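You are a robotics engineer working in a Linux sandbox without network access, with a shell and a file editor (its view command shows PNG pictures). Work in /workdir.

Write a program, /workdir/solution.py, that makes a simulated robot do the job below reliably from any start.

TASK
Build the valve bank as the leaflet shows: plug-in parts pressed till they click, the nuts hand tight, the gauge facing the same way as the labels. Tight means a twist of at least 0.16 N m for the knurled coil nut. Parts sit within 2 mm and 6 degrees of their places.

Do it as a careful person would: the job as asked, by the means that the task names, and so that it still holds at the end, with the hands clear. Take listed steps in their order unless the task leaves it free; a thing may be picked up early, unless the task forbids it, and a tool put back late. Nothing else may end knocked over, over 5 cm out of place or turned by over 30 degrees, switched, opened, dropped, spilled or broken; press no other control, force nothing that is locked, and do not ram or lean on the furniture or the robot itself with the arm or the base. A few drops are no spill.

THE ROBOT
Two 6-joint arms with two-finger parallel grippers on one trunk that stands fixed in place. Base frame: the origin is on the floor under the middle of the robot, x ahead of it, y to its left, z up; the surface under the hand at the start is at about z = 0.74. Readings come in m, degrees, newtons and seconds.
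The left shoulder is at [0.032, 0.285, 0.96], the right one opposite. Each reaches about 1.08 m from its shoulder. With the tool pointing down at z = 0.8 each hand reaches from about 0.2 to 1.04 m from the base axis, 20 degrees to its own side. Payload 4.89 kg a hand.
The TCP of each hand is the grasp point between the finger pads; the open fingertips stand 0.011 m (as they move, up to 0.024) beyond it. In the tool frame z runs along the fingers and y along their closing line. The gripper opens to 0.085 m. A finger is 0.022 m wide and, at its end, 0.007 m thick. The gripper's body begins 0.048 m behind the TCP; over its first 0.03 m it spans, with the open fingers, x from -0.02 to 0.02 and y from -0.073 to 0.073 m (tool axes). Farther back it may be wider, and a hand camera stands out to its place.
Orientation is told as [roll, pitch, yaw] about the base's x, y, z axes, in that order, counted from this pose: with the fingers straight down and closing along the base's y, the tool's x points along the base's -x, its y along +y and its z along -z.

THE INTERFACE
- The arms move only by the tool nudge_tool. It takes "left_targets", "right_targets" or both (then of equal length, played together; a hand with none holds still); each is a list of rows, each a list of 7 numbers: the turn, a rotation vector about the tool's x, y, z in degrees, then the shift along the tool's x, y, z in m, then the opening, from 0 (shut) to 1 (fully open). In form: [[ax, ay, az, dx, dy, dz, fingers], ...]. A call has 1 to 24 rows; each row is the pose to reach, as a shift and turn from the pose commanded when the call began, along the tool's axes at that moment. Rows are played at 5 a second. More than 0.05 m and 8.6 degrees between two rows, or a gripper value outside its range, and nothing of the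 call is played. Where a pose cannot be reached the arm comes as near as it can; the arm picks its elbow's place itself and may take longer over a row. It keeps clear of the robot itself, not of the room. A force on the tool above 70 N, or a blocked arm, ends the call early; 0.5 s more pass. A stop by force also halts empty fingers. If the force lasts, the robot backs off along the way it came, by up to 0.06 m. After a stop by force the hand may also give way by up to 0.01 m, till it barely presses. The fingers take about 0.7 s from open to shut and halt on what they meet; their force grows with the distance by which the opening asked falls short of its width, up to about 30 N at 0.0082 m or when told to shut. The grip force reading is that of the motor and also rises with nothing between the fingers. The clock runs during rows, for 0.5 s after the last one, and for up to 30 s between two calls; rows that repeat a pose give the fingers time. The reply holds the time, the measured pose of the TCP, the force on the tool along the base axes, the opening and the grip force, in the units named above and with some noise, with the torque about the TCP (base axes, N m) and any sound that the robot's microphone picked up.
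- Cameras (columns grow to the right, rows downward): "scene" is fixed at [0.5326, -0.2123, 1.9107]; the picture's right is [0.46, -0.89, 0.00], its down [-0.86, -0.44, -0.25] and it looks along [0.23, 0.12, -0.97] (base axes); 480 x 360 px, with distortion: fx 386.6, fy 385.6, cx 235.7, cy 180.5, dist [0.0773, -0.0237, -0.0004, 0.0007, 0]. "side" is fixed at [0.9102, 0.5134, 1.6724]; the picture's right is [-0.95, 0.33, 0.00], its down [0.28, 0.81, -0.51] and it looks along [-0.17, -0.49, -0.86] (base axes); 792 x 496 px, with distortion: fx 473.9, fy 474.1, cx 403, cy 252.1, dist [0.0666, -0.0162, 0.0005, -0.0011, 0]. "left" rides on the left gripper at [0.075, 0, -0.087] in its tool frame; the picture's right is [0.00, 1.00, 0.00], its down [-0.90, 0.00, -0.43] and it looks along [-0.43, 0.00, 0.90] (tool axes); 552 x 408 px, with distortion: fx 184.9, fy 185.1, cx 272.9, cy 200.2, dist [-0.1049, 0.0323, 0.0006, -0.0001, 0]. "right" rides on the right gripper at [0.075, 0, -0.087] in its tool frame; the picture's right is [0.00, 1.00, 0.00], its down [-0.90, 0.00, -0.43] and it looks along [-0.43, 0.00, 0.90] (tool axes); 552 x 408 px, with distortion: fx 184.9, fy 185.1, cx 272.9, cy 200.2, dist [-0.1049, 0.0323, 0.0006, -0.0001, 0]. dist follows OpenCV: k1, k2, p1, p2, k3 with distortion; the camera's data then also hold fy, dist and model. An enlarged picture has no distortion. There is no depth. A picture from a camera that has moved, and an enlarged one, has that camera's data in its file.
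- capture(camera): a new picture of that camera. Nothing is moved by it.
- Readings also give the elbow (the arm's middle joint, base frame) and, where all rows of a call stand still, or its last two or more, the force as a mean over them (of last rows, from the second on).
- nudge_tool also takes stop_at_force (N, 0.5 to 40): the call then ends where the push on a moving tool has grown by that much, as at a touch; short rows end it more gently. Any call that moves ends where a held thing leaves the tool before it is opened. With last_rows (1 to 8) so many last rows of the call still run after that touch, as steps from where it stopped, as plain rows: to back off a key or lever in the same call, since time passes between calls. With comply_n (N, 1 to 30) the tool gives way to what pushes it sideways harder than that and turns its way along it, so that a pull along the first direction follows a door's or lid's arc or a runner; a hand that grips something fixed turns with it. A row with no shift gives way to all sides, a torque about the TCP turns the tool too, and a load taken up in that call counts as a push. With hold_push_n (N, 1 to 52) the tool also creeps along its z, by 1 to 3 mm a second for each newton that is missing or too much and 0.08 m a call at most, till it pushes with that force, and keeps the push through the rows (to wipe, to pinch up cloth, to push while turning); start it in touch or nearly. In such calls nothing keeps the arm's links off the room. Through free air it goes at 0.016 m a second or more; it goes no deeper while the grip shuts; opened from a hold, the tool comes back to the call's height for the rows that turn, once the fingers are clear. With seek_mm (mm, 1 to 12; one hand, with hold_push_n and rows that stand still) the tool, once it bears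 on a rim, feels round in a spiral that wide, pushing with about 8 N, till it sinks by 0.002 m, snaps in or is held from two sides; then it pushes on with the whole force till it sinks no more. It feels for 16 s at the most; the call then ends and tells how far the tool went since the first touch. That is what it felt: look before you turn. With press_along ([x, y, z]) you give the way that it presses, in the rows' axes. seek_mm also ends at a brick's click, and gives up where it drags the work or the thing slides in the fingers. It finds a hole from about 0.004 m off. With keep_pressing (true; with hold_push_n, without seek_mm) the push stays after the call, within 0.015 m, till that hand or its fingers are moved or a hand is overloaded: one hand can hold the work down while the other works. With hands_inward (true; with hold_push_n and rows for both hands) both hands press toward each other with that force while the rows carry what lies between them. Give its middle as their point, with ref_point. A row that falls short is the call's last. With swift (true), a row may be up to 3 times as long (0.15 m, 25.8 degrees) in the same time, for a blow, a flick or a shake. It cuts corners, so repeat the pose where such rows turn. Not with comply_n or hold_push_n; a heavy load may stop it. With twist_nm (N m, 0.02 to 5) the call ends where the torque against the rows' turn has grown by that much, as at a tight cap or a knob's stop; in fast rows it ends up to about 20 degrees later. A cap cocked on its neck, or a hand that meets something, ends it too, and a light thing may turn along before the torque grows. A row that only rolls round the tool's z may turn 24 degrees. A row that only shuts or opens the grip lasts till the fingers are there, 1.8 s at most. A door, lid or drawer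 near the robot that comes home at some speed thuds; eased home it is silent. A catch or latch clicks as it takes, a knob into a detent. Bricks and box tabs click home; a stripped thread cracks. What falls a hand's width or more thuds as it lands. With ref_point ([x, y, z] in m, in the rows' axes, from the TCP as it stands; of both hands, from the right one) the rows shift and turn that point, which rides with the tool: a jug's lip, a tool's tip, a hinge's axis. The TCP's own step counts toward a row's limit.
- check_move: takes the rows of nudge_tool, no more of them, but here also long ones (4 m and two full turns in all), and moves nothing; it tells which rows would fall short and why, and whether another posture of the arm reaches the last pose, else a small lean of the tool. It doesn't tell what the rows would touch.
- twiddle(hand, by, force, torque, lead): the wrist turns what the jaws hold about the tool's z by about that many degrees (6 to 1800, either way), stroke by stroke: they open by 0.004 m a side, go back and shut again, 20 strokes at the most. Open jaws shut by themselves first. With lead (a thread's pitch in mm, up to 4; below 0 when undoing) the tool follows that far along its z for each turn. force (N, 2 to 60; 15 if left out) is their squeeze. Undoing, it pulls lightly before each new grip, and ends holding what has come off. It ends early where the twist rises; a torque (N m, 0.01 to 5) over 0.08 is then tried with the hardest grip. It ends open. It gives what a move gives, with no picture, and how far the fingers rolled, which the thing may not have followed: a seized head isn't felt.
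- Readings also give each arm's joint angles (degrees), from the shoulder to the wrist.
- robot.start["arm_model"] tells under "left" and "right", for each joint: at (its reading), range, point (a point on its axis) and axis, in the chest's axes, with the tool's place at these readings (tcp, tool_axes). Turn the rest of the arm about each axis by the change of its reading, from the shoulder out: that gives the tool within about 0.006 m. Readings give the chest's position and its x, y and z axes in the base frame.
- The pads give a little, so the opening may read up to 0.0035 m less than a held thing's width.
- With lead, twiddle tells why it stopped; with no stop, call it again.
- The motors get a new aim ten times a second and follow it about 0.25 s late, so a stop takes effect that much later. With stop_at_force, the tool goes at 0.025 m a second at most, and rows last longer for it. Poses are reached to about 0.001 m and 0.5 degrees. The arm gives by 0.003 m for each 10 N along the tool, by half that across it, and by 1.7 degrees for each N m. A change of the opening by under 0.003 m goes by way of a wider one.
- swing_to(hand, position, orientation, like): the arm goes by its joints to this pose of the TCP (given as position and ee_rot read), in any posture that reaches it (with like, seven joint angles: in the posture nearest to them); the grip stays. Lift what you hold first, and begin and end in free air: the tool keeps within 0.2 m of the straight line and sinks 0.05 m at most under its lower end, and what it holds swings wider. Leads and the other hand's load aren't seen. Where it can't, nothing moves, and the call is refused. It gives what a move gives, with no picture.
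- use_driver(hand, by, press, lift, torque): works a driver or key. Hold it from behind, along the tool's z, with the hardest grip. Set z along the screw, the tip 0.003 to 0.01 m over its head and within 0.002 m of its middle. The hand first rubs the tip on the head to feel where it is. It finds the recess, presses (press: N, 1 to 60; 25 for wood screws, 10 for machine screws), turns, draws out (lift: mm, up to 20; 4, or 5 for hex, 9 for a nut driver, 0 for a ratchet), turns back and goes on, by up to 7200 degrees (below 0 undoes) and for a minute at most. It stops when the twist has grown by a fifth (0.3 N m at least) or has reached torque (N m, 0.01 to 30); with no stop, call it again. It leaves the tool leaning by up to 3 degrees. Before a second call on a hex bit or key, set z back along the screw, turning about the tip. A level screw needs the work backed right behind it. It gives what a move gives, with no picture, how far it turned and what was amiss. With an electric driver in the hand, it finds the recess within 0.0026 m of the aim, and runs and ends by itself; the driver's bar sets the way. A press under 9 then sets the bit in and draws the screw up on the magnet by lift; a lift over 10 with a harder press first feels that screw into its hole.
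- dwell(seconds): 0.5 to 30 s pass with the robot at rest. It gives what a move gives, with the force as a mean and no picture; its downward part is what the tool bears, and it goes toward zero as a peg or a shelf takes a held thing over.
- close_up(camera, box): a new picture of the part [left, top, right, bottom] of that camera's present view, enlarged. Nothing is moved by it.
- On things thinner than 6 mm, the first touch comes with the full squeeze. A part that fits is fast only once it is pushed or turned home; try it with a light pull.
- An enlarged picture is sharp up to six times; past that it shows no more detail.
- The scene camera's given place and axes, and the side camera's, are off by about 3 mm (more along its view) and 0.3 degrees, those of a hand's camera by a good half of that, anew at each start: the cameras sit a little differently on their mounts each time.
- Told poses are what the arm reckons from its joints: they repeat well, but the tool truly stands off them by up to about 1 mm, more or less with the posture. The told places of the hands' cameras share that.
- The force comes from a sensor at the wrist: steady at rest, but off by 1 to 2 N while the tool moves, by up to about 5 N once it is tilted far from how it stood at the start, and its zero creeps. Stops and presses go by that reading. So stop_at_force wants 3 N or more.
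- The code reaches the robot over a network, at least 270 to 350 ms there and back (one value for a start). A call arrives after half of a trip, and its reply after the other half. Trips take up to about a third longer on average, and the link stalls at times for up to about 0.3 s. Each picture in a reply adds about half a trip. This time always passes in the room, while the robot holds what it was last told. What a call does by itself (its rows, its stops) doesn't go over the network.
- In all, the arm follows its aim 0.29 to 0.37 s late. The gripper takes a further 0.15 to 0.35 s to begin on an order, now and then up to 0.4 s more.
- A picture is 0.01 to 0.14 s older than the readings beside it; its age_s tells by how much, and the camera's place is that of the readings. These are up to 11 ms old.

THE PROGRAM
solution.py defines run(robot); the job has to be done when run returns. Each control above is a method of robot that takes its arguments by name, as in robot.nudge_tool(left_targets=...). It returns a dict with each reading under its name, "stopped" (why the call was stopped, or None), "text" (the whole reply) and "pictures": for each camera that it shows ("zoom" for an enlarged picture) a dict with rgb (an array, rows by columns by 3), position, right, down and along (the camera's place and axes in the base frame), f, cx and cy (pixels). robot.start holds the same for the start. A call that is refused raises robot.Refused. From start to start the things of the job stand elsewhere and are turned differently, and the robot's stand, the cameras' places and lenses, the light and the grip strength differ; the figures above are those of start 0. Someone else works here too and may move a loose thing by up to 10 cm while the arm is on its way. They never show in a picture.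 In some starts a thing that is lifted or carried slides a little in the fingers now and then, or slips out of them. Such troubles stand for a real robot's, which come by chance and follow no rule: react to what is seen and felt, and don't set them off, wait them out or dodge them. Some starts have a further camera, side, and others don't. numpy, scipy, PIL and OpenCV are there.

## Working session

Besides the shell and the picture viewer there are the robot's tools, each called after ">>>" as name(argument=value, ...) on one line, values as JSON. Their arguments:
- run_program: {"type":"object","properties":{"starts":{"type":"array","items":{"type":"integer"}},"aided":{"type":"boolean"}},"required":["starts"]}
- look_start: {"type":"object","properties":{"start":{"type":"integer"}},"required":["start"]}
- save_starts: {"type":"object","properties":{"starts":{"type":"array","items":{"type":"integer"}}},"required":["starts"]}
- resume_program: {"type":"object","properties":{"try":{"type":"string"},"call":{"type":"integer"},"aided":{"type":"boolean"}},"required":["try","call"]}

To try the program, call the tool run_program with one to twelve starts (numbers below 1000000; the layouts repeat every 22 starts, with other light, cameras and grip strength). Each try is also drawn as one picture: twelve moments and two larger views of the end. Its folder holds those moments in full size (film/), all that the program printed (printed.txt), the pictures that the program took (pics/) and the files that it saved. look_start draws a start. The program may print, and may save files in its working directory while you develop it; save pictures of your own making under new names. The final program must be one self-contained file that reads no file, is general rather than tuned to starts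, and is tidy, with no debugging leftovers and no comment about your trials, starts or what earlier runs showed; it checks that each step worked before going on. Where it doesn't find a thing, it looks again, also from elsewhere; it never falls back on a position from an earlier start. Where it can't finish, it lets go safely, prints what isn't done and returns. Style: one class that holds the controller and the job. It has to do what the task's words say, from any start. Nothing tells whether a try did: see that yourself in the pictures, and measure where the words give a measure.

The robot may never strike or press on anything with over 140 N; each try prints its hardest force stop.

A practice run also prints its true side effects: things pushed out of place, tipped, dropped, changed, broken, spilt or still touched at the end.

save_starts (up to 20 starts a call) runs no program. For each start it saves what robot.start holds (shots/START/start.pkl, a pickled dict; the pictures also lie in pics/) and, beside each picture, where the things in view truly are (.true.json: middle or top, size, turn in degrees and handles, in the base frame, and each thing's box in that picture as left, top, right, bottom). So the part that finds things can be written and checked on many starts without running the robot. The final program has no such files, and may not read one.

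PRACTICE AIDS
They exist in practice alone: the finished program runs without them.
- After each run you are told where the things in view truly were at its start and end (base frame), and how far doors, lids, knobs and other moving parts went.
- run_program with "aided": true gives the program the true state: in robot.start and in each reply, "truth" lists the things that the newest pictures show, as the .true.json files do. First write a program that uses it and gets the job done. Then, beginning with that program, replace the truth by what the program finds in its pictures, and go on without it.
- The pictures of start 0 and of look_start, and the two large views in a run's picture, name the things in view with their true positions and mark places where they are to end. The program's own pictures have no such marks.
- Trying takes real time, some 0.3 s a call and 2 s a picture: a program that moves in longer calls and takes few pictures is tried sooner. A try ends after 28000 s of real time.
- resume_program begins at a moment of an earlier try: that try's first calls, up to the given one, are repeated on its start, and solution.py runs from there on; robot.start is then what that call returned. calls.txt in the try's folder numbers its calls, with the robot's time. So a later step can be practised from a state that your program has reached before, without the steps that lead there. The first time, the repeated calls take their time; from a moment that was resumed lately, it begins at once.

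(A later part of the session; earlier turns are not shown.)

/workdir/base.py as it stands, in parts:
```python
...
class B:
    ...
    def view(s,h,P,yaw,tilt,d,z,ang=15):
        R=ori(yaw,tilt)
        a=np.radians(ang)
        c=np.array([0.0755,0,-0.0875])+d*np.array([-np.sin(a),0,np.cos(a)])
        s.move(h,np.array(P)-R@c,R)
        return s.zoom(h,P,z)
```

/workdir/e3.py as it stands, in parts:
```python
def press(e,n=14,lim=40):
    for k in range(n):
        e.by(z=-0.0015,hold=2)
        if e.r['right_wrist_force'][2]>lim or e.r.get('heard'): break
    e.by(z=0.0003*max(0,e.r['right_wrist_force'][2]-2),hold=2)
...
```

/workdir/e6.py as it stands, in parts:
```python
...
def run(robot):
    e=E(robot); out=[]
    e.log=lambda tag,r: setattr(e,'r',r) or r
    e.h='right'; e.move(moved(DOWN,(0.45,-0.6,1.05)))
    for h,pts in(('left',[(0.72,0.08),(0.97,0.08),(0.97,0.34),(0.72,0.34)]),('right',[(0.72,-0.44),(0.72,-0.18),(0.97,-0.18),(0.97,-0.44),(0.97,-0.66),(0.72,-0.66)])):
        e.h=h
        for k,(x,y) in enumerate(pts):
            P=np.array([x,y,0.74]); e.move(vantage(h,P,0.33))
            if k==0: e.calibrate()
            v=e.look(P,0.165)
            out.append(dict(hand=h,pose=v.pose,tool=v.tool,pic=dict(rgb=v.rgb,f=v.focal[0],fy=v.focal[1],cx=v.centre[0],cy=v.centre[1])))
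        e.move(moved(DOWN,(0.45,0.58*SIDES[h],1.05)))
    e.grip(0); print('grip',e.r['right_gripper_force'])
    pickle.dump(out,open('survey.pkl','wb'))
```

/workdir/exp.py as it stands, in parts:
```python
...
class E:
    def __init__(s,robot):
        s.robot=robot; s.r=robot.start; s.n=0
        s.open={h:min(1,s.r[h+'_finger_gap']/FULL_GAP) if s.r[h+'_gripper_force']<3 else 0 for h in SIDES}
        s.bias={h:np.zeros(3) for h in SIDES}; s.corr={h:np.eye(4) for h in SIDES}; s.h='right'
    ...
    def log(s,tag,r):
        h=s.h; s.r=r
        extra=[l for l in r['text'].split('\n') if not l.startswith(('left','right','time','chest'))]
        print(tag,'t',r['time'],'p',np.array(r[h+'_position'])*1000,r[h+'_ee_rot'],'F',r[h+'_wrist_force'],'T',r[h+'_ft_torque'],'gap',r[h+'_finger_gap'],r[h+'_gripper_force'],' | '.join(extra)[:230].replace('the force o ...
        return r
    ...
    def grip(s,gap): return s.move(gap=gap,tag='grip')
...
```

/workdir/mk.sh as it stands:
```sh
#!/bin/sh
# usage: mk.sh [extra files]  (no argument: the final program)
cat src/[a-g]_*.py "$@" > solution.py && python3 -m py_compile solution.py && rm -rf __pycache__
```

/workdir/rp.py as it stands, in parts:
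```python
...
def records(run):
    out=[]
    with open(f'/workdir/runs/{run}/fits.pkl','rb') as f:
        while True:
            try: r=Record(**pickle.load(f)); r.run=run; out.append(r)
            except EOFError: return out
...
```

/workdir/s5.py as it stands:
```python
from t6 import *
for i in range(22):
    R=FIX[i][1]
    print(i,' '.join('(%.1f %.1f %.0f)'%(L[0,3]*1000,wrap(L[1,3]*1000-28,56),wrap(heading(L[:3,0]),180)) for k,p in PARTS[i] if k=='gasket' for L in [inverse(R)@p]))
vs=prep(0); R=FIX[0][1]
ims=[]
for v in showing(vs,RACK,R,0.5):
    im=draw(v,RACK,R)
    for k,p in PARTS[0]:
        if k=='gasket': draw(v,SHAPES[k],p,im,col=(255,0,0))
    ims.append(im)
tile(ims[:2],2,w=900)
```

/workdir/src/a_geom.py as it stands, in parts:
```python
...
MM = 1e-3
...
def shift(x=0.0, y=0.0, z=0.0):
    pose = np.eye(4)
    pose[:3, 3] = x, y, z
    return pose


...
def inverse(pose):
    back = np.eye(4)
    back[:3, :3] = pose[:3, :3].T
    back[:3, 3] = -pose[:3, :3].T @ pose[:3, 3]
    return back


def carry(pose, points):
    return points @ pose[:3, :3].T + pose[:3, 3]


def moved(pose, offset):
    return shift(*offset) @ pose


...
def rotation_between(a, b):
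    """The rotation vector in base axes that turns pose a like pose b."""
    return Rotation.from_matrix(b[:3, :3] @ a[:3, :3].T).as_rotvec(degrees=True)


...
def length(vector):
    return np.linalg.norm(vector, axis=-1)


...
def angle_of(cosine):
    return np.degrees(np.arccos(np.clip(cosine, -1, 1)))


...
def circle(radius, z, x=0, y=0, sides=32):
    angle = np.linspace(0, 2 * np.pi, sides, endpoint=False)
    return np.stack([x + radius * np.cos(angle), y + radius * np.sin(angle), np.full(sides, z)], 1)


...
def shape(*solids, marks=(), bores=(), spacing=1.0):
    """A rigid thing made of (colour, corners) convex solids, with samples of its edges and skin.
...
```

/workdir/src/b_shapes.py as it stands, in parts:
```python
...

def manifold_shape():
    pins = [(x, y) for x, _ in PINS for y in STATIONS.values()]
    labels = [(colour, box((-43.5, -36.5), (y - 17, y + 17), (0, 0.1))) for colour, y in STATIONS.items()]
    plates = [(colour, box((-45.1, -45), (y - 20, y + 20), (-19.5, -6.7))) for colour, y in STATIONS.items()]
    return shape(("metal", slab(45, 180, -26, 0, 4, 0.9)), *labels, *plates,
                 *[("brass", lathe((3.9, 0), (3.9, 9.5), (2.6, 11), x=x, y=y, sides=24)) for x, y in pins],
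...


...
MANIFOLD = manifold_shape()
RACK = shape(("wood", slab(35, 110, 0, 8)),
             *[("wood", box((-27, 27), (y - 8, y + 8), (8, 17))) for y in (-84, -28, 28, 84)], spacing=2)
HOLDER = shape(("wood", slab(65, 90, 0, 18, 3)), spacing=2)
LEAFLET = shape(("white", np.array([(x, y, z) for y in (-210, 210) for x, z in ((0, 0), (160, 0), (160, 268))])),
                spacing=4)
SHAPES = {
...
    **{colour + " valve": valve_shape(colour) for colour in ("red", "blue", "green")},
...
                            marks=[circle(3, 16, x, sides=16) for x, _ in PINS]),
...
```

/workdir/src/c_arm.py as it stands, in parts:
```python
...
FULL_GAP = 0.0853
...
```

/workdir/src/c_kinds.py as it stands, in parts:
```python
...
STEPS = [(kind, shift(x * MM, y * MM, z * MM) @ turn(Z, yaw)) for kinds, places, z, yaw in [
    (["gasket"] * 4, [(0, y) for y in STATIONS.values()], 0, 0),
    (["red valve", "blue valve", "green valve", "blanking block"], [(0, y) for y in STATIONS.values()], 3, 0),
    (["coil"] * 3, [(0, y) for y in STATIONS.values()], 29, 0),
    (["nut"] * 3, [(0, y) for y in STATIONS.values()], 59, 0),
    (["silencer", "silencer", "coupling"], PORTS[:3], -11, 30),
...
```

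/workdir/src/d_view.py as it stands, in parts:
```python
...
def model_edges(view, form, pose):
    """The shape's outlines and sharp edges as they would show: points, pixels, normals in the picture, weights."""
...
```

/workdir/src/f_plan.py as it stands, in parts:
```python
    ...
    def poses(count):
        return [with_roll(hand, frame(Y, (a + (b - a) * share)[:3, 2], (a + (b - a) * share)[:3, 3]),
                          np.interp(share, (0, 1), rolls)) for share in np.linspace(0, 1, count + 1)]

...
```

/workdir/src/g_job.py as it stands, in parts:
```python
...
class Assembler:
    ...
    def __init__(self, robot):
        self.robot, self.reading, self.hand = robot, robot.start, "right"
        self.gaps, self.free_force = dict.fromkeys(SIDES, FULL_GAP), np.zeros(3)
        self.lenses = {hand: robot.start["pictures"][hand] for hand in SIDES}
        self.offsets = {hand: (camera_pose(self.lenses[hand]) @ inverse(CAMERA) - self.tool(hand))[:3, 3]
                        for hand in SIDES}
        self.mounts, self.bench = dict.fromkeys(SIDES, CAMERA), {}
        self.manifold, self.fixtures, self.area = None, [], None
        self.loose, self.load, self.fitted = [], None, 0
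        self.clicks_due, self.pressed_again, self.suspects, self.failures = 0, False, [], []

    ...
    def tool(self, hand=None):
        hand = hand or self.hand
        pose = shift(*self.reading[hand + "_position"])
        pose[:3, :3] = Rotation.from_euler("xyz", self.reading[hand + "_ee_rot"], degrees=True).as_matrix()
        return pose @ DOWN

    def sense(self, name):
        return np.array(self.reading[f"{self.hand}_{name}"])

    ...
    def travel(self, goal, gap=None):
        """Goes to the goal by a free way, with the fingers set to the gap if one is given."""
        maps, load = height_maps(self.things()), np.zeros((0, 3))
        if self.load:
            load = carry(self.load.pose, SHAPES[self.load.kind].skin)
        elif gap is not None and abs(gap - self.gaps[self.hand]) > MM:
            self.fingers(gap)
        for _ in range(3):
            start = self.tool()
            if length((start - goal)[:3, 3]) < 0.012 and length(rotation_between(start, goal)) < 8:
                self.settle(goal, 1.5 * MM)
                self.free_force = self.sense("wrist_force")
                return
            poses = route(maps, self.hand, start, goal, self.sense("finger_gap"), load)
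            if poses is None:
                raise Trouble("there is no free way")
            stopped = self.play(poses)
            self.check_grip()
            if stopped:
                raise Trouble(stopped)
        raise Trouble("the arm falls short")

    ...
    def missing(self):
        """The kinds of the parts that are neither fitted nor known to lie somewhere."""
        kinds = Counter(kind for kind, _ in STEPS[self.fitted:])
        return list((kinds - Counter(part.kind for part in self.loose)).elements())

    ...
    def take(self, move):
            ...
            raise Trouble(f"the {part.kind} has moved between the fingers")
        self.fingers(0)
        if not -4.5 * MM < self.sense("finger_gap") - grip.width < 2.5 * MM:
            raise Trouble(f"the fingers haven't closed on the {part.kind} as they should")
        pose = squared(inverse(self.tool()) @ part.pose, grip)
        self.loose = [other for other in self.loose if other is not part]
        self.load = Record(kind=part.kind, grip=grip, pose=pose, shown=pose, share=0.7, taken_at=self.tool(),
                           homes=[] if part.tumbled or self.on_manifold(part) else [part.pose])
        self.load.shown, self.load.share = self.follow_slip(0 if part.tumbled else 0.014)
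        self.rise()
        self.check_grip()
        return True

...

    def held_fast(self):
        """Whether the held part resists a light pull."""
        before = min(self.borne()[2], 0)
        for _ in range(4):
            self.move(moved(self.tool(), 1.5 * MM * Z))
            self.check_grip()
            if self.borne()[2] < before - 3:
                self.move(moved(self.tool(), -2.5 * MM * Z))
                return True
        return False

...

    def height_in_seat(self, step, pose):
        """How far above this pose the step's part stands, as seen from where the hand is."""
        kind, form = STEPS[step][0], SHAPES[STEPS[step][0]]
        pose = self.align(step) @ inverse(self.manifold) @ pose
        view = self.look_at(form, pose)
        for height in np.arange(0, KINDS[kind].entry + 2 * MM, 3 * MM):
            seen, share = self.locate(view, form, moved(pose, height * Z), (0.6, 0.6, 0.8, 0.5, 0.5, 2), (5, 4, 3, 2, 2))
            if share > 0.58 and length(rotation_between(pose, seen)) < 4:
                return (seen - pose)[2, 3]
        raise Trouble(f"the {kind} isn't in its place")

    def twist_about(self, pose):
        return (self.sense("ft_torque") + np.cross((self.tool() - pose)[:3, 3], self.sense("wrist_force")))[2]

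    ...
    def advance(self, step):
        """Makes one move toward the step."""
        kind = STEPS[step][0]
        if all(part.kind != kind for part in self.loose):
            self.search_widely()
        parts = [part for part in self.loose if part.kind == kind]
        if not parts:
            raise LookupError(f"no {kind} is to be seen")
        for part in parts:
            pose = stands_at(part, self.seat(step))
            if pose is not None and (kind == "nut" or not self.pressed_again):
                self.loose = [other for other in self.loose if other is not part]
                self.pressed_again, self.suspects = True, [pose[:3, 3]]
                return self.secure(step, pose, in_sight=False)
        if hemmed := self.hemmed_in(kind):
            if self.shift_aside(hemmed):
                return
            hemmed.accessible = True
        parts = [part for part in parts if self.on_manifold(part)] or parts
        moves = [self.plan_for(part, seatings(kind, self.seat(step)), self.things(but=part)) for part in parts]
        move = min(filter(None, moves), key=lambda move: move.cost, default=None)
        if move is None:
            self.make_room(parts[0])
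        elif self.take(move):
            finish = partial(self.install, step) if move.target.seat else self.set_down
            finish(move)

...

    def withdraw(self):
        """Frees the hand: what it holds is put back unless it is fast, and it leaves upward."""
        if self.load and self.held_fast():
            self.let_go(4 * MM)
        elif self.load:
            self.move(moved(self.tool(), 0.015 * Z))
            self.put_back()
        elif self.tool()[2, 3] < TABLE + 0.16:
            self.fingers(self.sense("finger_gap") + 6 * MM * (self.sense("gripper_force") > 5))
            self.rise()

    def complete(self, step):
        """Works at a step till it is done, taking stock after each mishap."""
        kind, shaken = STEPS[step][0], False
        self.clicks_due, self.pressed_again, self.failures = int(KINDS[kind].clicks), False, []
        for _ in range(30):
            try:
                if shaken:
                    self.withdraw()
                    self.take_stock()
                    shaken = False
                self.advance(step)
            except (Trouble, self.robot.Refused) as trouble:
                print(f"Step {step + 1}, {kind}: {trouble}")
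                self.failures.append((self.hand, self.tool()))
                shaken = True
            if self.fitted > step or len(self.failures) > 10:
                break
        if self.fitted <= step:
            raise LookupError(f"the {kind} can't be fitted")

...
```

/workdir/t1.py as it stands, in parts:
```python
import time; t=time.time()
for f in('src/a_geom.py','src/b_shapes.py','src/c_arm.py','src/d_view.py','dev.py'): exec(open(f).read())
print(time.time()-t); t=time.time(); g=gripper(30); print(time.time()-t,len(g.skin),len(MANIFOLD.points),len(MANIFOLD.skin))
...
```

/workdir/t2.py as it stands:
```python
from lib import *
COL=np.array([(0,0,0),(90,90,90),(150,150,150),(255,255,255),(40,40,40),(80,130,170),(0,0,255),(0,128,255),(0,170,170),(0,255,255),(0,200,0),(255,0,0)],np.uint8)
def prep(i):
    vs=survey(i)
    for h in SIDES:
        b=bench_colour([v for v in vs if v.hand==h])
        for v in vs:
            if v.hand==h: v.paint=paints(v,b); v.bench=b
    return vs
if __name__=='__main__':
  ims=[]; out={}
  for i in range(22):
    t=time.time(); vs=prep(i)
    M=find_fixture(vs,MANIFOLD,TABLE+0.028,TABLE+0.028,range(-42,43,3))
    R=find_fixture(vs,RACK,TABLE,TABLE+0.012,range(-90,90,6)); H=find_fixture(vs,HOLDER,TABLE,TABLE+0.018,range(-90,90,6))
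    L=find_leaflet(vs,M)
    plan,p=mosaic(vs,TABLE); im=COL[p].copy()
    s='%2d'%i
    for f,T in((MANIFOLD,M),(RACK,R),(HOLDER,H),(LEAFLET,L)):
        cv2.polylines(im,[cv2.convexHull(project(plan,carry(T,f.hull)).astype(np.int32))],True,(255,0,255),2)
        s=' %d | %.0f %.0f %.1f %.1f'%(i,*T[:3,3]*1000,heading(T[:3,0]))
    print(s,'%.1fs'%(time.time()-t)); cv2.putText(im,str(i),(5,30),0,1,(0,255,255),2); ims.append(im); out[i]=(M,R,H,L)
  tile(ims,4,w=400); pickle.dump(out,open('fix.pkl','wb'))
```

View /workdir/v.png

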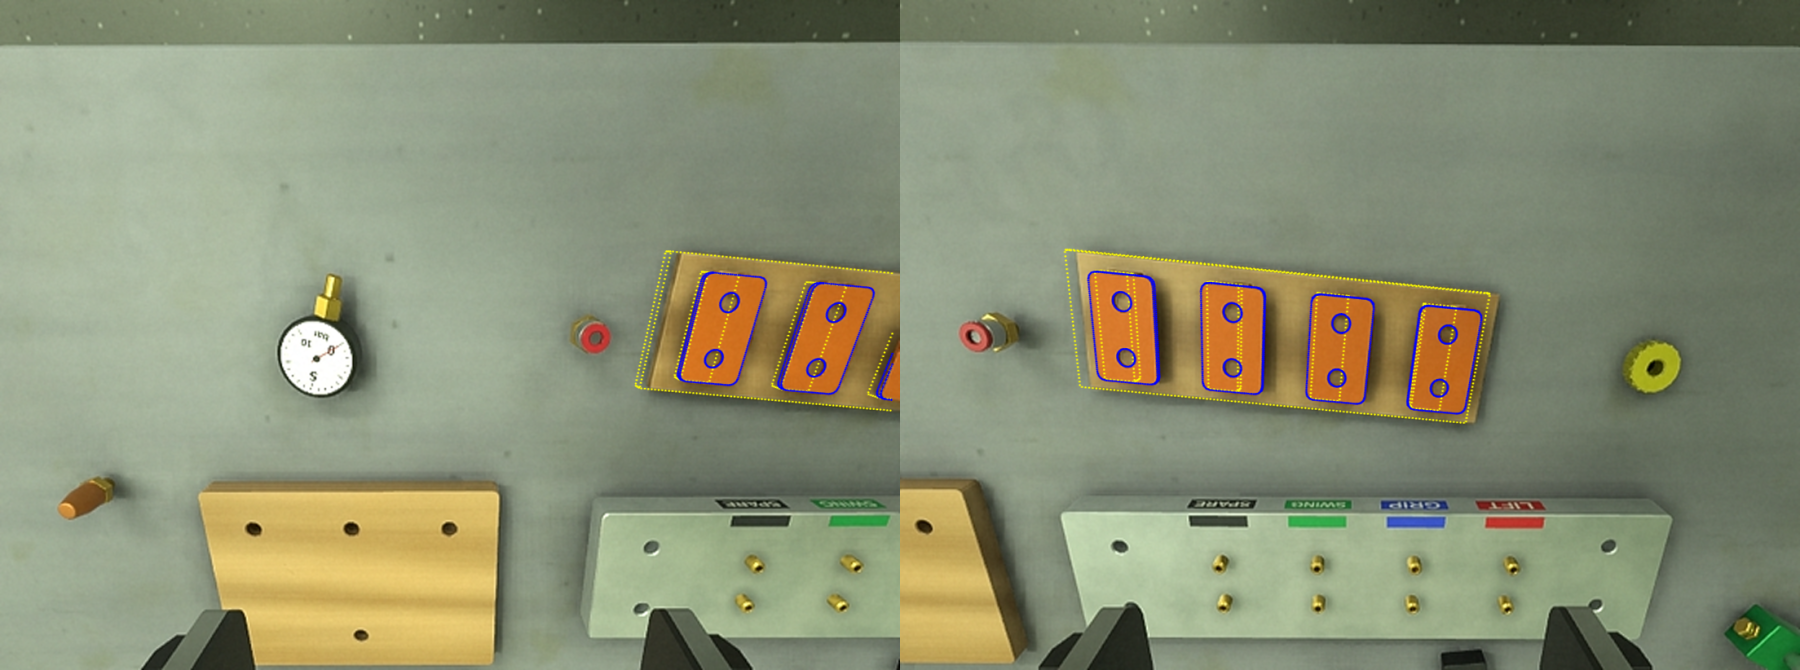

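```bash
cd /workdir && export OMP_NUM_THREADS=1 OPENBLAS_NUM_THREADS=1 && python3 - <<'E'
def sub(p,a,b):
    s=open(p).read(); assert s.count(a)==1,(p,a,s.count(a)); open(p,'w').write(s.replace(a,b))
sub('src/b_shapes.py','''for y in (-84, -28, 28, 84)], spacing=2)
''','''for y in (-84, -28, 28, 84)], spacing=2)
RACK.weights[RACK.points[:, 2] > 8.01 * MM] = 1e-6  # The gaskets cover its ribs.
''')
E
cp fix.pkl old/fix_016.pkl; python3 t2.py | cut -c1-60 > /dev/null; python3 s5.py
cat > hooks.py <<'E'

# ======== development hooks
import pickle,time,traceback,sys,os
np.set_printoptions(precision=1,suppress=True,linewidth=200)
NAMES={id(v):k for k,v in SHAPES.items()}; NAMES.update({id(MANIFOLD):'manifold',id(RACK):'rack',id(HOLDER):'holder',id(LEAFLET):'leaflet'}); FITLOG=open('fits.pkl','wb')
LOG=open('log.txt','w'); DEV=Record(n=0,calls=0,last=None,chaos=0,drops=Counter(),t0=time.time())
def log(*a): print(*a,file=LOG,flush=True)
def draw(view,form,pose,s=1.5,im=None):
    if im is None: im=cv2.resize(view.rgb[:,:,::-1],None,fx=s,fy=s,interpolation=cv2.INTER_CUBIC)
    for u in model_edges(view,form,pose)[1]: cv2.circle(im,(int(round(((u[0]+.5)*s-.5)*16)),int(round(((u[1]+.5)*s-.5)*16))),10,(0,255,255),-1,cv2.LINE_AA,4)
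    return im
def hook(name):
    def deco(f):
        old=getattr(Assembler,name); setattr(Assembler,name,lambda s,*a,**k:f(old,s,*a,**k)); return f
    return deco
def callers(n):
    f=sys._getframe(2); who=[]
    while f and len(who)<n:
        if f.f_code.co_name[0] not in '_<' and f.f_code.co_name not in('play','call','best_of'): who.append(f.f_code.co_name)
        f=f.f_back
    return who
def dump(s,name,**more):
    state={k:v for k,v in vars(s).items() if k not in('robot','lenses','fixtures','reading')}
    state['reading']={k:v for k,v in s.reading.items() if k!='pictures'}
    state['fixtures']=[(NAMES[id(f)],p) for f,p in s.fixtures]
    state['lenses']={h:{k:(v if k!='rgb' else np.zeros(v.shape[:2]+(0,))) for k,v in L.items()} for h,L in s.lenses.items()}
    pickle.dump({**state,**more},open('%s%04d.pkl'%(name,DEV.calls),'wb'))
@hook('call')
def _(old,s,control,**k):
    old(s,control,**k); DEV.calls+=1; r=s.reading; h=s.hand
    log('  #%d %.0fs'%(DEV.calls,r['time']),'<'.join(callers(3)),h[0],np.array(r[h+'_position'])*1000,np.array(r[h+'_ee_rot']),'F',np.array(r[h+'_wrist_force']),'Tz',r[h+'_ft_torque'][2],'gap %.1f'%(r[h+'_finger_gap']*1000),r[h+'_gripper_force'],r.get('heard') or '',(r['stopped'] or '')[:110])
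@hook('look')
def _(old,s,*a):
    v=old(s,*a); DEV.calls+=1; v.n=DEV.calls; v.gap=s.sense('finger_gap'); return v
_fit=fit
def fit(views,form,pose,spread,axes=np.eye(4),reaches=(10,6,4,3,2,2)):
    T,q=_fit(views,form,pose,spread,axes,reaches)
    if len(views)==1 and not hasattr(views[0],'paint') and hasattr(views[0],'n'):
        v=views[0]; name=NAMES.get(id(form),'pads'); key=(v.n,name)
        if DEV.last is None or DEV.last[0]!=key:
            pickle.dump(dict(n=v.n,name=name,pose=v.pose,tool=v.tool,focal=v.focal,centre=v.centre,gap=v.gap,hand=v.hand,who=callers(5),
                blockers=[(NAMES.get(id(f),'gripper'),p) for f,p in v.blockers],start=pose,spread=spread,axes=axes,reaches=reaches,got=T,share=q),FITLOG); FITLOG.flush()
        if DEV.last is None or DEV.last[0]!=key or q>DEV.last[1]:
            DEV.last=(key,q)
            if name not in('manifold','pads') or q<0.7: cv2.imwrite('o%04d_%s.jpg'%(v.n,name.replace(' ','')),draw(v,form,T))
            log('    fit#%d'%v.n,name,'%.2f'%q,T[:3,3]*1000,'d',(carry(T,form.middle)-carry(pose,form.middle))*1000,rotation_between(pose,T))
    return T,q
@hook('take')
def _(old,s,m):
    dump(s,'state')
    a,b=m.source@m.grip.pose,m.target.pose@m.grip.pose
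    log('TAKE after #%d'%DEV.calls,m.part.kind+'T'*m.part.tumbled,m.hand,m.source[:3,3]*1000,'->',m.target.pose[:3,3]*1000,'seat' if m.target.seat else 'stop','tilt %.0f>%.0f w%.0f gc%.1f'%(angle_of(-a[2,2]),angle_of(-b[2,2]),m.grip.width*1000,m.grip.cost),'slack',m.taking*1000,m.leaving*1000,'cost %.2f'%m.cost,m.moves)
    return old(s,m)
@hook('make_room')
def _(old,s,p):
    dump(s,'state'); log('ROOM #%d'%DEV.calls,p.kind); return old(s,p)
@hook('height_in_seat')
def _(old,s,*a):
    r=old(s,*a); log('HEIGHT',STEPS[a[0]][0],round(r*1000,1),'due',s.clicks_due); return r
@hook('follow_slip')
def _(old,s,*k):
    a=s.load.pose; r=old(s,*k); b=s.load.pose; m=SHAPES[s.load.kind].middle
    if a is not b: log('SLIP',k,s.load.kind,(carry(b,m)-carry(a,m))*1000,rotation_between(a,b))
    return r
@hook('twist_about')
def _(old,s,p):
    r=old(s,p); log('    twist %.3f'%r); return r
@hook('held_fast')
def _(old,s):
    r=old(s); log('FAST',r); return r
def brief(s,p):
    L=inverse(s.manifold)@p.pose; m=SHAPES[p.kind].middle
    return '%s%s %s up%s m%.2f'%(p.kind,'T'*p.tumbled,(carry(L,m)*1000).round().astype(int).tolist(),L[:3,2].round(2).tolist(),p.merit)
@hook('search')
def _(old,s,views):
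    dump(s,'search',views=[dict(n=v.n,pose=v.pose,tool=v.tool,focal=v.focal,centre=v.centre,gap=v.gap,hand=v.hand) for v in views])
    before=list(s.loose); t=time.time(); old(s,views)
    new=[p for p in s.loose if all(q.kind!=p.kind or length((q.pose-p.pose)[:3,3])>0.003 for q in before)]
    log('SEARCH #%d'%DEV.calls,len(views),'views %.0fs'%(time.time()-t),'new:',[brief(s,p) for p in new],'low:',[brief(s,p) for p in s.loose if p.merit<0.55 and all(p is not q for q in new)],'missing',s.missing())
    if len(views)<8:
        ims=[]
        for v in views[:5]:
            im=draw(v,SHAPES['nut'],shift(z=-9),1)
            for p in new: draw(v,SHAPES[p.kind],p.pose,1,im)
            ims.append(im)
        if ims: cv2.imwrite('r%04d.jpg'%DEV.calls,np.hstack(ims))
@hook('withdraw')
def _(old,s):
    log('WITHDRAW'); return old(s)
@hook('complete')
def _(old,s,step):
    log('STEP %d'%(step+1),STEPS[step][0],'#%d real %.0fs'%(DEV.calls,time.time()-DEV.t0)); return old(s,step)
_print=print
def print(*a,**k):
    _print(*a,**k)
    if not k: _print('TROUBLE #%d'%DEV.calls,*a,file=LOG,flush=True)
E
cat > chaos.py <<'E'

# ======== development: injected drops
@hook('play')
def _(old,s,poses,gaps=None,**k):
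    if not hasattr(DEV,'rng'): DEV.rng=np.random.default_rng(int(abs(s.robot.start['right_position'][0])*1e4)+int(s.robot.start['pictures']['right']['f']*100))
    if s.load and len(poses)>4 and callers(2)==['travel','bring'] and not DEV.drops[s.fitted] and DEV.rng.random()<CHAOS.get(s.load.kind.split()[-1],0):
        DEV.drops[s.fitted]+=1; n=len(poses); first=max(n-3-int(DEV.rng.choice([0,1,1,2,2,3,4])),1); last=min(first+3,n)
        log('CHAOS #%d'%DEV.calls,s.load.kind,first,n); w=s.load.grip.width
        old(s,poses[:last],[0]*first+[min(w+0.02,FULL_GAP)]*(last-first))
        old(s,[moved(s.tool(),0.03*Z)]); old(s,[s.tool()],[0]); return None
    return old(s,poses,gaps,**k)
CHAOS=dict(gasket=0.5,valve=0.4,block=0.9,coil=0.5,nut=0.5,silencer=0.5,coupling=0.8,gauge=0.7)
@hook('complete')
def _(old,s,step):
    try: old(s,step)
    except LookupError as e:
        print('SKIP',step+1,e)
        if STEPS[step][0].endswith('valve') or STEPS[step][0] in('gasket','coil'): raise
        s.withdraw(); s.fitted=step+1
E
./mk.sh hooks.py chaos.py; Q=1 timeout 300 python3 t6.py | tail; python3 t6.py 0 11 | tail -2
```

```text
0 (-0.1 0.2 0) (0.1 0.0 0) (0.0 0.2 0) (-0.1 0.3 0)
1 (0.1 0.2 0) (0.1 0.3 0) (0.0 0.2 -0) (0.1 0.2 -0)
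2 (-0.1 0.5 0) (-0.1 0.2 0) (-0.0 0.3 -0) (0.0 0.2 0)
3 (0.5 0.9 0) (0.1 -0.0 -0) (0.2 0.3 -0) (0.8 0.9 0)
4 (-0.1 0.5 0) (-0.0 0.5 0) (0.2 0.3 0) (0.0 0.2 0)
5 (-0.2 0.1 -0) (0.1 0.2 0) (-0.0 0.5 0) (-0.0 0.3 0)
6 (-0.2 0.1 -0) (-0.1 0.3 -0) (-0.0 0.3 -0) (-0.0 0.2 -0)
7 (0.3 0.4 -0) (0.0 0.7 -0) (0.2 0.4 -0) (0.5 0.5 1)
8 (-0.0 0.4 0) (0.2 0.6 0) (0.1 0.3 -0) (-0.0 0.1 -0)
9 (0.3 1.1 0) (0.4 1.2 0) (0.0 0.4 0) (0.0 0.2 0)
10 (0.2 -0.0 0) (0.2 -0.0 0) (0.1 -0.0 0) (0.3 -0.0 0)
11 (-0.0 0.2 -0) (0.0 0.1 -0) (-0.2 0.1 -0) (-0.0 0.0 -0)
12 (-0.2 0.2 0) (-0.1 0.4 0) (0.1 0.2 0) (0.1 0.2 -0)
13 (0.1 0.2 0) (0.1 0.1 -0) (-0.2 0.0 -0) (-0.0 0.0 -0)
14 (0.2 0.1 -0) (0.2 -0.2 -0) (0.1 0.1 -0) (0.1 0.1 -0)
15 (0.2 0.0 0) (0.1 -0.2 0) (-0.1 -0.2 0) (-0.1 -0.2 0)
16 (0.5 0.3 -0) (0.6 0.0 -0) (0.2 0.1 -0) (0.2 0.3 -0)
17 (0.1 0.2 0) (0.1 0.1 -0) (0.1 0.2 -0) (0.2 0.1 -0)
18 (-0.1 -0.1 -0) (-0.1 0.0 -0) (0.1 -0.1 -0) (0.2 -0.0 -0)
19 (0.3 0.1 -0) (0.1 0.4 -0) (-0.1 0.2 0) (0.1 0.3 -0)
20 (0.3 0.0 -0) (0.1 0.9 -0) (0.1 0.6 -0) (0.0 0.4 -0)
21 (-0.0 0.4 0) (0.2 0.4 0) (0.2 0.2 0) (0.1 0.2 0)
gasket 360 -0.5; red valve 438 -0.5; blanking block 228 -0.5; coil 360 -0.4; nut 360 -0.4; silencer 552 0.9; coupling 552 1.1; gauge 336 0.6; 
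0 [ 851. -170.] 18 6s red:L36>36 blu:R12>12 gre:R28>28 bla:R20>20 coi:L12>12 coi:L20>20 coi:R28>28 sil:R12>12 gau:R36>58 
11 [ 901. -120.] 20 7s gas:R6>6 gas:R6>6 red:L20>20 blu:R12>12 gre:R36>36 coi:L20>20 coi:R6>6 coi:R6>6 nut:L28>28 nut:L0>0 R12>12 nut:L12>12 R6>6 cou:R12>12 gau:R36>58 
```

```bash
cd /workdir && ls && wc -l src/*.py hooks.py chaos.py && cat mk.sh && cat src/a_geom.py src/b_shapes.py
```

```text
a1.py
a2.py
a3.py
a4.py
a5.py
b2.py
b3.py
b6.py
b8.py
base.py
body.py
bundle.py
cams.pkl
chaos.py
dev.py
dev_old.py
e1.py
e2.py
e3.py
e4.py
e5.py
e6.py
exp.py
fix.pkl
grid.py
hooks.py
lg.sh
lib.py
mk.sh
mont.py
old
om.py
parts.pkl
pics
pr.sh
rp.py
runs
s1.py
s2.py
s3.py
s4.py
s5.py
shots
solution.py
src
start0
t1.py
t2.py
t3.py
t4.py
t5.py
t6.py
t7.py
util.py
v.png
v2.png
v3.png
  198 src/a_geom.py
   52 src/b_shapes.py
   72 src/c_arm.py
  109 src/c_kinds.py
  102 src/d_view.py
  306 src/e_find.py
  286 src/f_plan.py
  638 src/g_job.py
   96 hooks.py
   19 chaos.py
 1878 total
#!/bin/sh
# usage: mk.sh [extra files]  (no argument: the final program)
cat src/[a-g]_*.py "$@" > solution.py && python3 -m py_compile solution.py && rm -rf __pycache__
"""Builds the valve bank of the leaflet: gaskets, valves, blanking block, coils, nuts, silencers, coupling, gauge.

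Lengths are in metres and angles in degrees, except that shapes are drawn in millimetres. A pose is a 4 x 4 matrix.
"""
import re
from collections import Counter
from contextlib import suppress
from functools import lru_cache, partial
from itertools import product
from types import SimpleNamespace as Record

import cv2
import numpy as np
from scipy.spatial import ConvexHull
from scipy.spatial.transform import Rotation

MM = 1e-3
X, Y, Z = np.eye(3)


# ---------------------------------------------------------------- poses

def shift(x=0.0, y=0.0, z=0.0):
    pose = np.eye(4)
    pose[:3, 3] = x, y, z
    return pose


def turn(axis, degrees=1):
    pose = np.eye(4)
    pose[:3, :3] = Rotation.from_rotvec(np.asarray(axis, float) * degrees, degrees=True).as_matrix()
    return pose


def frame(y, z, origin=(0, 0, 0)):
    """The pose with this z axis whose y axis is as near to y as it can be."""
    pose = shift(*origin)
    x = unit(np.cross(y, z))
    pose[:3, :3] = np.stack([x, np.cross(unit(z), x), unit(z)], 1)
    return pose


def inverse(pose):
    back = np.eye(4)
    back[:3, :3] = pose[:3, :3].T
    back[:3, 3] = -pose[:3, :3].T @ pose[:3, 3]
    return back


def carry(pose, points):
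    return points @ pose[:3, :3].T + pose[:3, 3]


def moved(pose, offset):
    return shift(*offset) @ pose


def turned(pose, rotation, about=None):
    """The pose turned by a rotation vector in base axes about a point, by default its own origin."""
    about = pose[:3, 3] if about is None else about
    return shift(*about) @ turn(rotation) @ shift(*-about) @ pose


def rotation_between(a, b):
    """The rotation vector in base axes that turns pose a like pose b."""
    return Rotation.from_matrix(b[:3, :3] @ a[:3, :3].T).as_rotvec(degrees=True)


def blend(a, b, share):
    return moved(turned(a, rotation_between(a, b) * share), (b - a)[:3, 3] * share)


def heading(vector):
    return np.degrees(np.arctan2(vector[..., 1], vector[..., 0]))


def toward(degrees):
    return np.array([np.cos(np.radians(degrees)), np.sin(np.radians(degrees)), 0])


def wrap(degrees, period=360):
    return (degrees + period / 2) % period - period / 2


def length(vector):
    return np.linalg.norm(vector, axis=-1)


def unit(vector):
    return np.asarray(vector) / (length(vector)[..., None] + 1e-12)


def angle_of(cosine):
    return np.degrees(np.arccos(np.clip(cosine, -1, 1)))


# ---------------------------------------------------------------- shapes

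def circle(radius, z, x=0, y=0, sides=32):
    angle = np.linspace(0, 2 * np.pi, sides, endpoint=False)
    return np.stack([x + radius * np.cos(angle), y + radius * np.sin(angle), np.full(sides, z)], 1)


def rectangle(half_x, half_y, z, x=0, y=0, radius=0):
    angles = np.radians([0, 30, 60, 90] if radius else [0])
    return np.array([(x + sx * (half_x - radius) + radius * np.cos(angle + k * np.pi / 2),
                      y + sy * (half_y - radius) + radius * np.sin(angle + k * np.pi / 2), z)
                     for k, (sx, sy) in enumerate([(1, 1), (-1, 1), (-1, -1), (1, -1)]) for angle in angles])


def lathe(*profile, x=0, y=0, sides=32):
    return np.vstack([circle(radius, z, x, y, sides) for radius, z in profile])


def slab(half_x, half_y, low, high, radius=0, bevel=0):
    levels = [(bevel, low), (0, low + bevel), (0, high - bevel), (bevel, high)]
    return np.vstack([rectangle(half_x - cut, half_y - cut, z, radius=max(radius - cut, 0)) for cut, z in levels])


def box(xs, ys, zs):
    return np.array(list(product(xs, ys, zs)), float)


def along_x(corners, z):
    """Lays a solid that was drawn along z along x, at the height z."""
    return corners[:, [2, 0, 1]] + [0, 0, z]


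def edge_samples(corners, hull):
    """Ends, face normals and sharpness of each edge of a convex solid."""
    normals = hull.equations[:, :3]
    return [(*corners[np.intersect1d(hull.simplices[face], hull.simplices[other])], normals[face], normals[other],
             normals[face] @ normals[other] < 0.3)
            for face, others in enumerate(hull.neighbors) for other in others[others > face]
            if normals[face] @ normals[other] < 0.9999]


def skin_samples(corners, hull, spacing):
    """Evenly spread points on a convex solid, each followed by the normal there."""
    samples = []
    for face, plane in zip(corners[hull.simplices], hull.equations):
        steps = int(length(face - np.roll(face, 1, 0)).max() / spacing * 1.5) + 1
        shares = np.array([(a, b, steps - a - b) for a in range(steps + 1) for b in range(steps + 1 - a)]) / steps
        samples.append(np.hstack([shares @ face, np.tile(plane[:3], (len(shares), 1))]))
    samples = np.vstack(samples)
    return samples[np.unique(np.round(samples[:, :3] / spacing), axis=0, return_index=True)[1]]


def shape(*solids, marks=(), bores=(), spacing=1.0):
    """A rigid thing made of (colour, corners) convex solids, with samples of its edges and skin.

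    marks are flat outlines that show on it, bores the places of its holes along z.
    """
    made = Record(colours=[colour for colour, _ in solids], bores=np.reshape(bores, (-1, 2)) * MM, corners=[], planes=[])
    edges, skin = [], []
    for number, (_, corners) in enumerate(solids):
        hull = ConvexHull(corners)
        made.corners.append(corners[hull.vertices] * MM)
        made.planes.append(np.unique(hull.equations.round(5), axis=0) * [1, 1, 1, MM])
        edges += edge_samples(corners, hull)
        skin.append(np.pad(skin_samples(corners, hull, 2.5 * spacing), ((0, 0), (0, 1)), constant_values=number))
    for outline in marks:
        normal = unit(np.cross(outline[1] - outline[0], outline[2] - outline[1]))
        edges += [(a, b, normal, normal, True) for a, b in zip(outline, np.roll(outline, -1, 0))]
    samples = []
    for a, b, first, second, sharp in edges:
        count = int(np.ceil(length(b - a) / spacing))
        samples += [(*(a + (b - a) * (k + 0.5) / count) * MM, *unit(b - a), *first, *second, sharp,
                     length(b - a) / count / spacing) for k in range(count)]
    samples, skin = np.array(samples), np.vstack(skin)
    made.points, made.tangents, made.first, made.second = np.split(samples[:, :12], 4, axis=1)
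    made.sharp, made.weights = samples[:, 12] > 0, samples[:, 13]
    skin = skin[depth_in(made, skin[:, :3] * MM + skin[:, 3:6] * 0.2 * MM) < 0]
    made.skin, made.normals, made.solid = skin[:, :3] * MM, skin[:, 3:6], skin[:, 6].astype(int)
    made.hull = np.vstack(made.corners)
    made.middle = (made.hull.min(0) + made.hull.max(0)) / 2
    made.radius = length(made.hull - made.middle).max()
    return made


def depth_in(form, points):
    """How deep the points lie inside the shape; below zero outside."""
    return -np.min([(points @ planes[:, :3].T + planes[:, 3]).max(-1) for planes in form.planes], 0)


def hides(form, points, eye, margin):
    """Which points lie behind the shape, grown by the margin, as seen from the eye, all in the shape's frame."""
    hidden = np.zeros(len(points), bool)
    for planes in form.planes:
        if (planes[:, :3] @ eye + planes[:, 3]).max() < 0.01:
            continue
        depth = points @ planes[:, :3].T + planes[:, 3] - margin
        rate = (eye - points) @ planes[:, :3].T
        crossing = -depth / np.where(np.abs(rate) < 1e-12, 1e-12, rate)
        enters = np.where(rate < 0, crossing, 0).max(1)
        leaves = np.where(rate >= 0, crossing, 1).min(1)
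        hidden |= np.maximum(enters, 0) < np.minimum(leaves, 1)
    return hidden


# ---------------------------------------------------------------- the things of the job

STEM = ("brass", lathe((2.9, 0), (3.9, 1.2), (3.9, 11)))
STATIONS = {"red": 87, "blue": 29, "green": -29, "dark": -87}
PORTS = [(22, -148), (-22, -148), (-24, 146), (18, 146)]
PINS = [(-14, 0), (14, 0)]


def manifold_shape():
    pins = [(x, y) for x, _ in PINS for y in STATIONS.values()]
    labels = [(colour, box((-43.5, -36.5), (y - 17, y + 17), (0, 0.1))) for colour, y in STATIONS.items()]
    plates = [(colour, box((-45.1, -45), (y - 20, y + 20), (-19.5, -6.7))) for colour, y in STATIONS.items()]
    return shape(("metal", slab(45, 180, -26, 0, 4, 0.9)), *labels, *plates,
                 *[("brass", lathe((3.9, 0), (3.9, 9.5), (2.6, 11), x=x, y=y, sides=24)) for x, y in pins],
                 marks=[circle(1.85, 11, x, y, 16) for x, y in pins], bores=PORTS, spacing=1.5)


def valve_shape(colour):
    fittings = [("brass", along_x(lathe((6.3, side * a), (6.3, side * b), sides=6)[:, [1, 0, 2]], 15))
                for side in (-1, 1) for a, b in ((26, 29), (32.5, 36))]
    return shape((colour, slab(26, 15, 0, 26, 2, 0.6)), ("metal", lathe((5, 26), (5, 55))),
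                 ("metal", lathe((4, 55), (4, 65.5), (2.8, 67))), *fittings, bores=PINS)


TABLE = 0.74
MANIFOLD = manifold_shape()
RACK = shape(("wood", slab(35, 110, 0, 8)),
             *[("wood", box((-27, 27), (y - 8, y + 8), (8, 17))) for y in (-84, -28, 28, 84)], spacing=2)
RACK.weights[RACK.points[:, 2] > 8.01 * MM] = 1e-6  # The gaskets cover its ribs.
HOLDER = shape(("wood", slab(65, 90, 0, 18, 3)), spacing=2)
LEAFLET = shape(("white", np.array([(x, y, z) for y in (-210, 210) for x, z in ((0, 0), (160, 0), (160, 268))])),
                spacing=4)
SHAPES = {
    "gasket": shape(("orange", slab(27, 16, 0, 3, 4)), bores=PINS,
                    marks=[circle(4.63, z, x, sides=24)[::way] for x, _ in PINS for z, way in ((3, 1), (0, -1))]),
    **{colour + " valve": valve_shape(colour) for colour in ("red", "blue", "green")},
    "blanking block": shape(("dark", slab(26, 15, 0, 16, 2, 0.6)), bores=PINS,
                            marks=[circle(3, 16, x, sides=16) for x, _ in PINS]),
    "coil": shape(("dark", lathe((15, 0), (16, 1), (16, 8.5))), ("metal", lathe((16.15, 8.5), (16.15, 21))),
                  ("dark", lathe((16, 21), (16, 29), (15, 30))), bores=[(0, 0)]),
    "nut": shape(("yellow", lathe((12.55, 0), (13.15, 0.6), (13.15, 11.4), (12.55, 12))), bores=[(0, 0)],
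                 marks=[circle(5.4, 12), circle(5.4, 0)[::-1]]),
    "silencer": shape(STEM, ("brass", lathe((9.1, 11), (9.1, 18), sides=6)),
                      ("orange", lathe((7.45, 18), (7.45, 30.2), (5.1, 42), (4.1, 43)))),
    "coupling": shape(STEM, ("brass", lathe((9.3, 11), (9.3, 19.7), sides=6)), ("metal", lathe((7.15, 19.7), (7.15, 32))),
                      ("red", lathe((7, 32), (7, 35.7))), marks=[circle(3.1, 35.7)]),
    "gauge": shape(STEM, ("brass", lathe((7, 11), (7, 22), sides=6)),
                   ("dark", along_x(lathe((19.1, -8.1), (20.9, -6.6), (20.9, 13), (20.3, 13.7)), 42)),
                   ("white", along_x(lathe((18.6, -8.3), (18.6, -8.1)), 42))),
}
```

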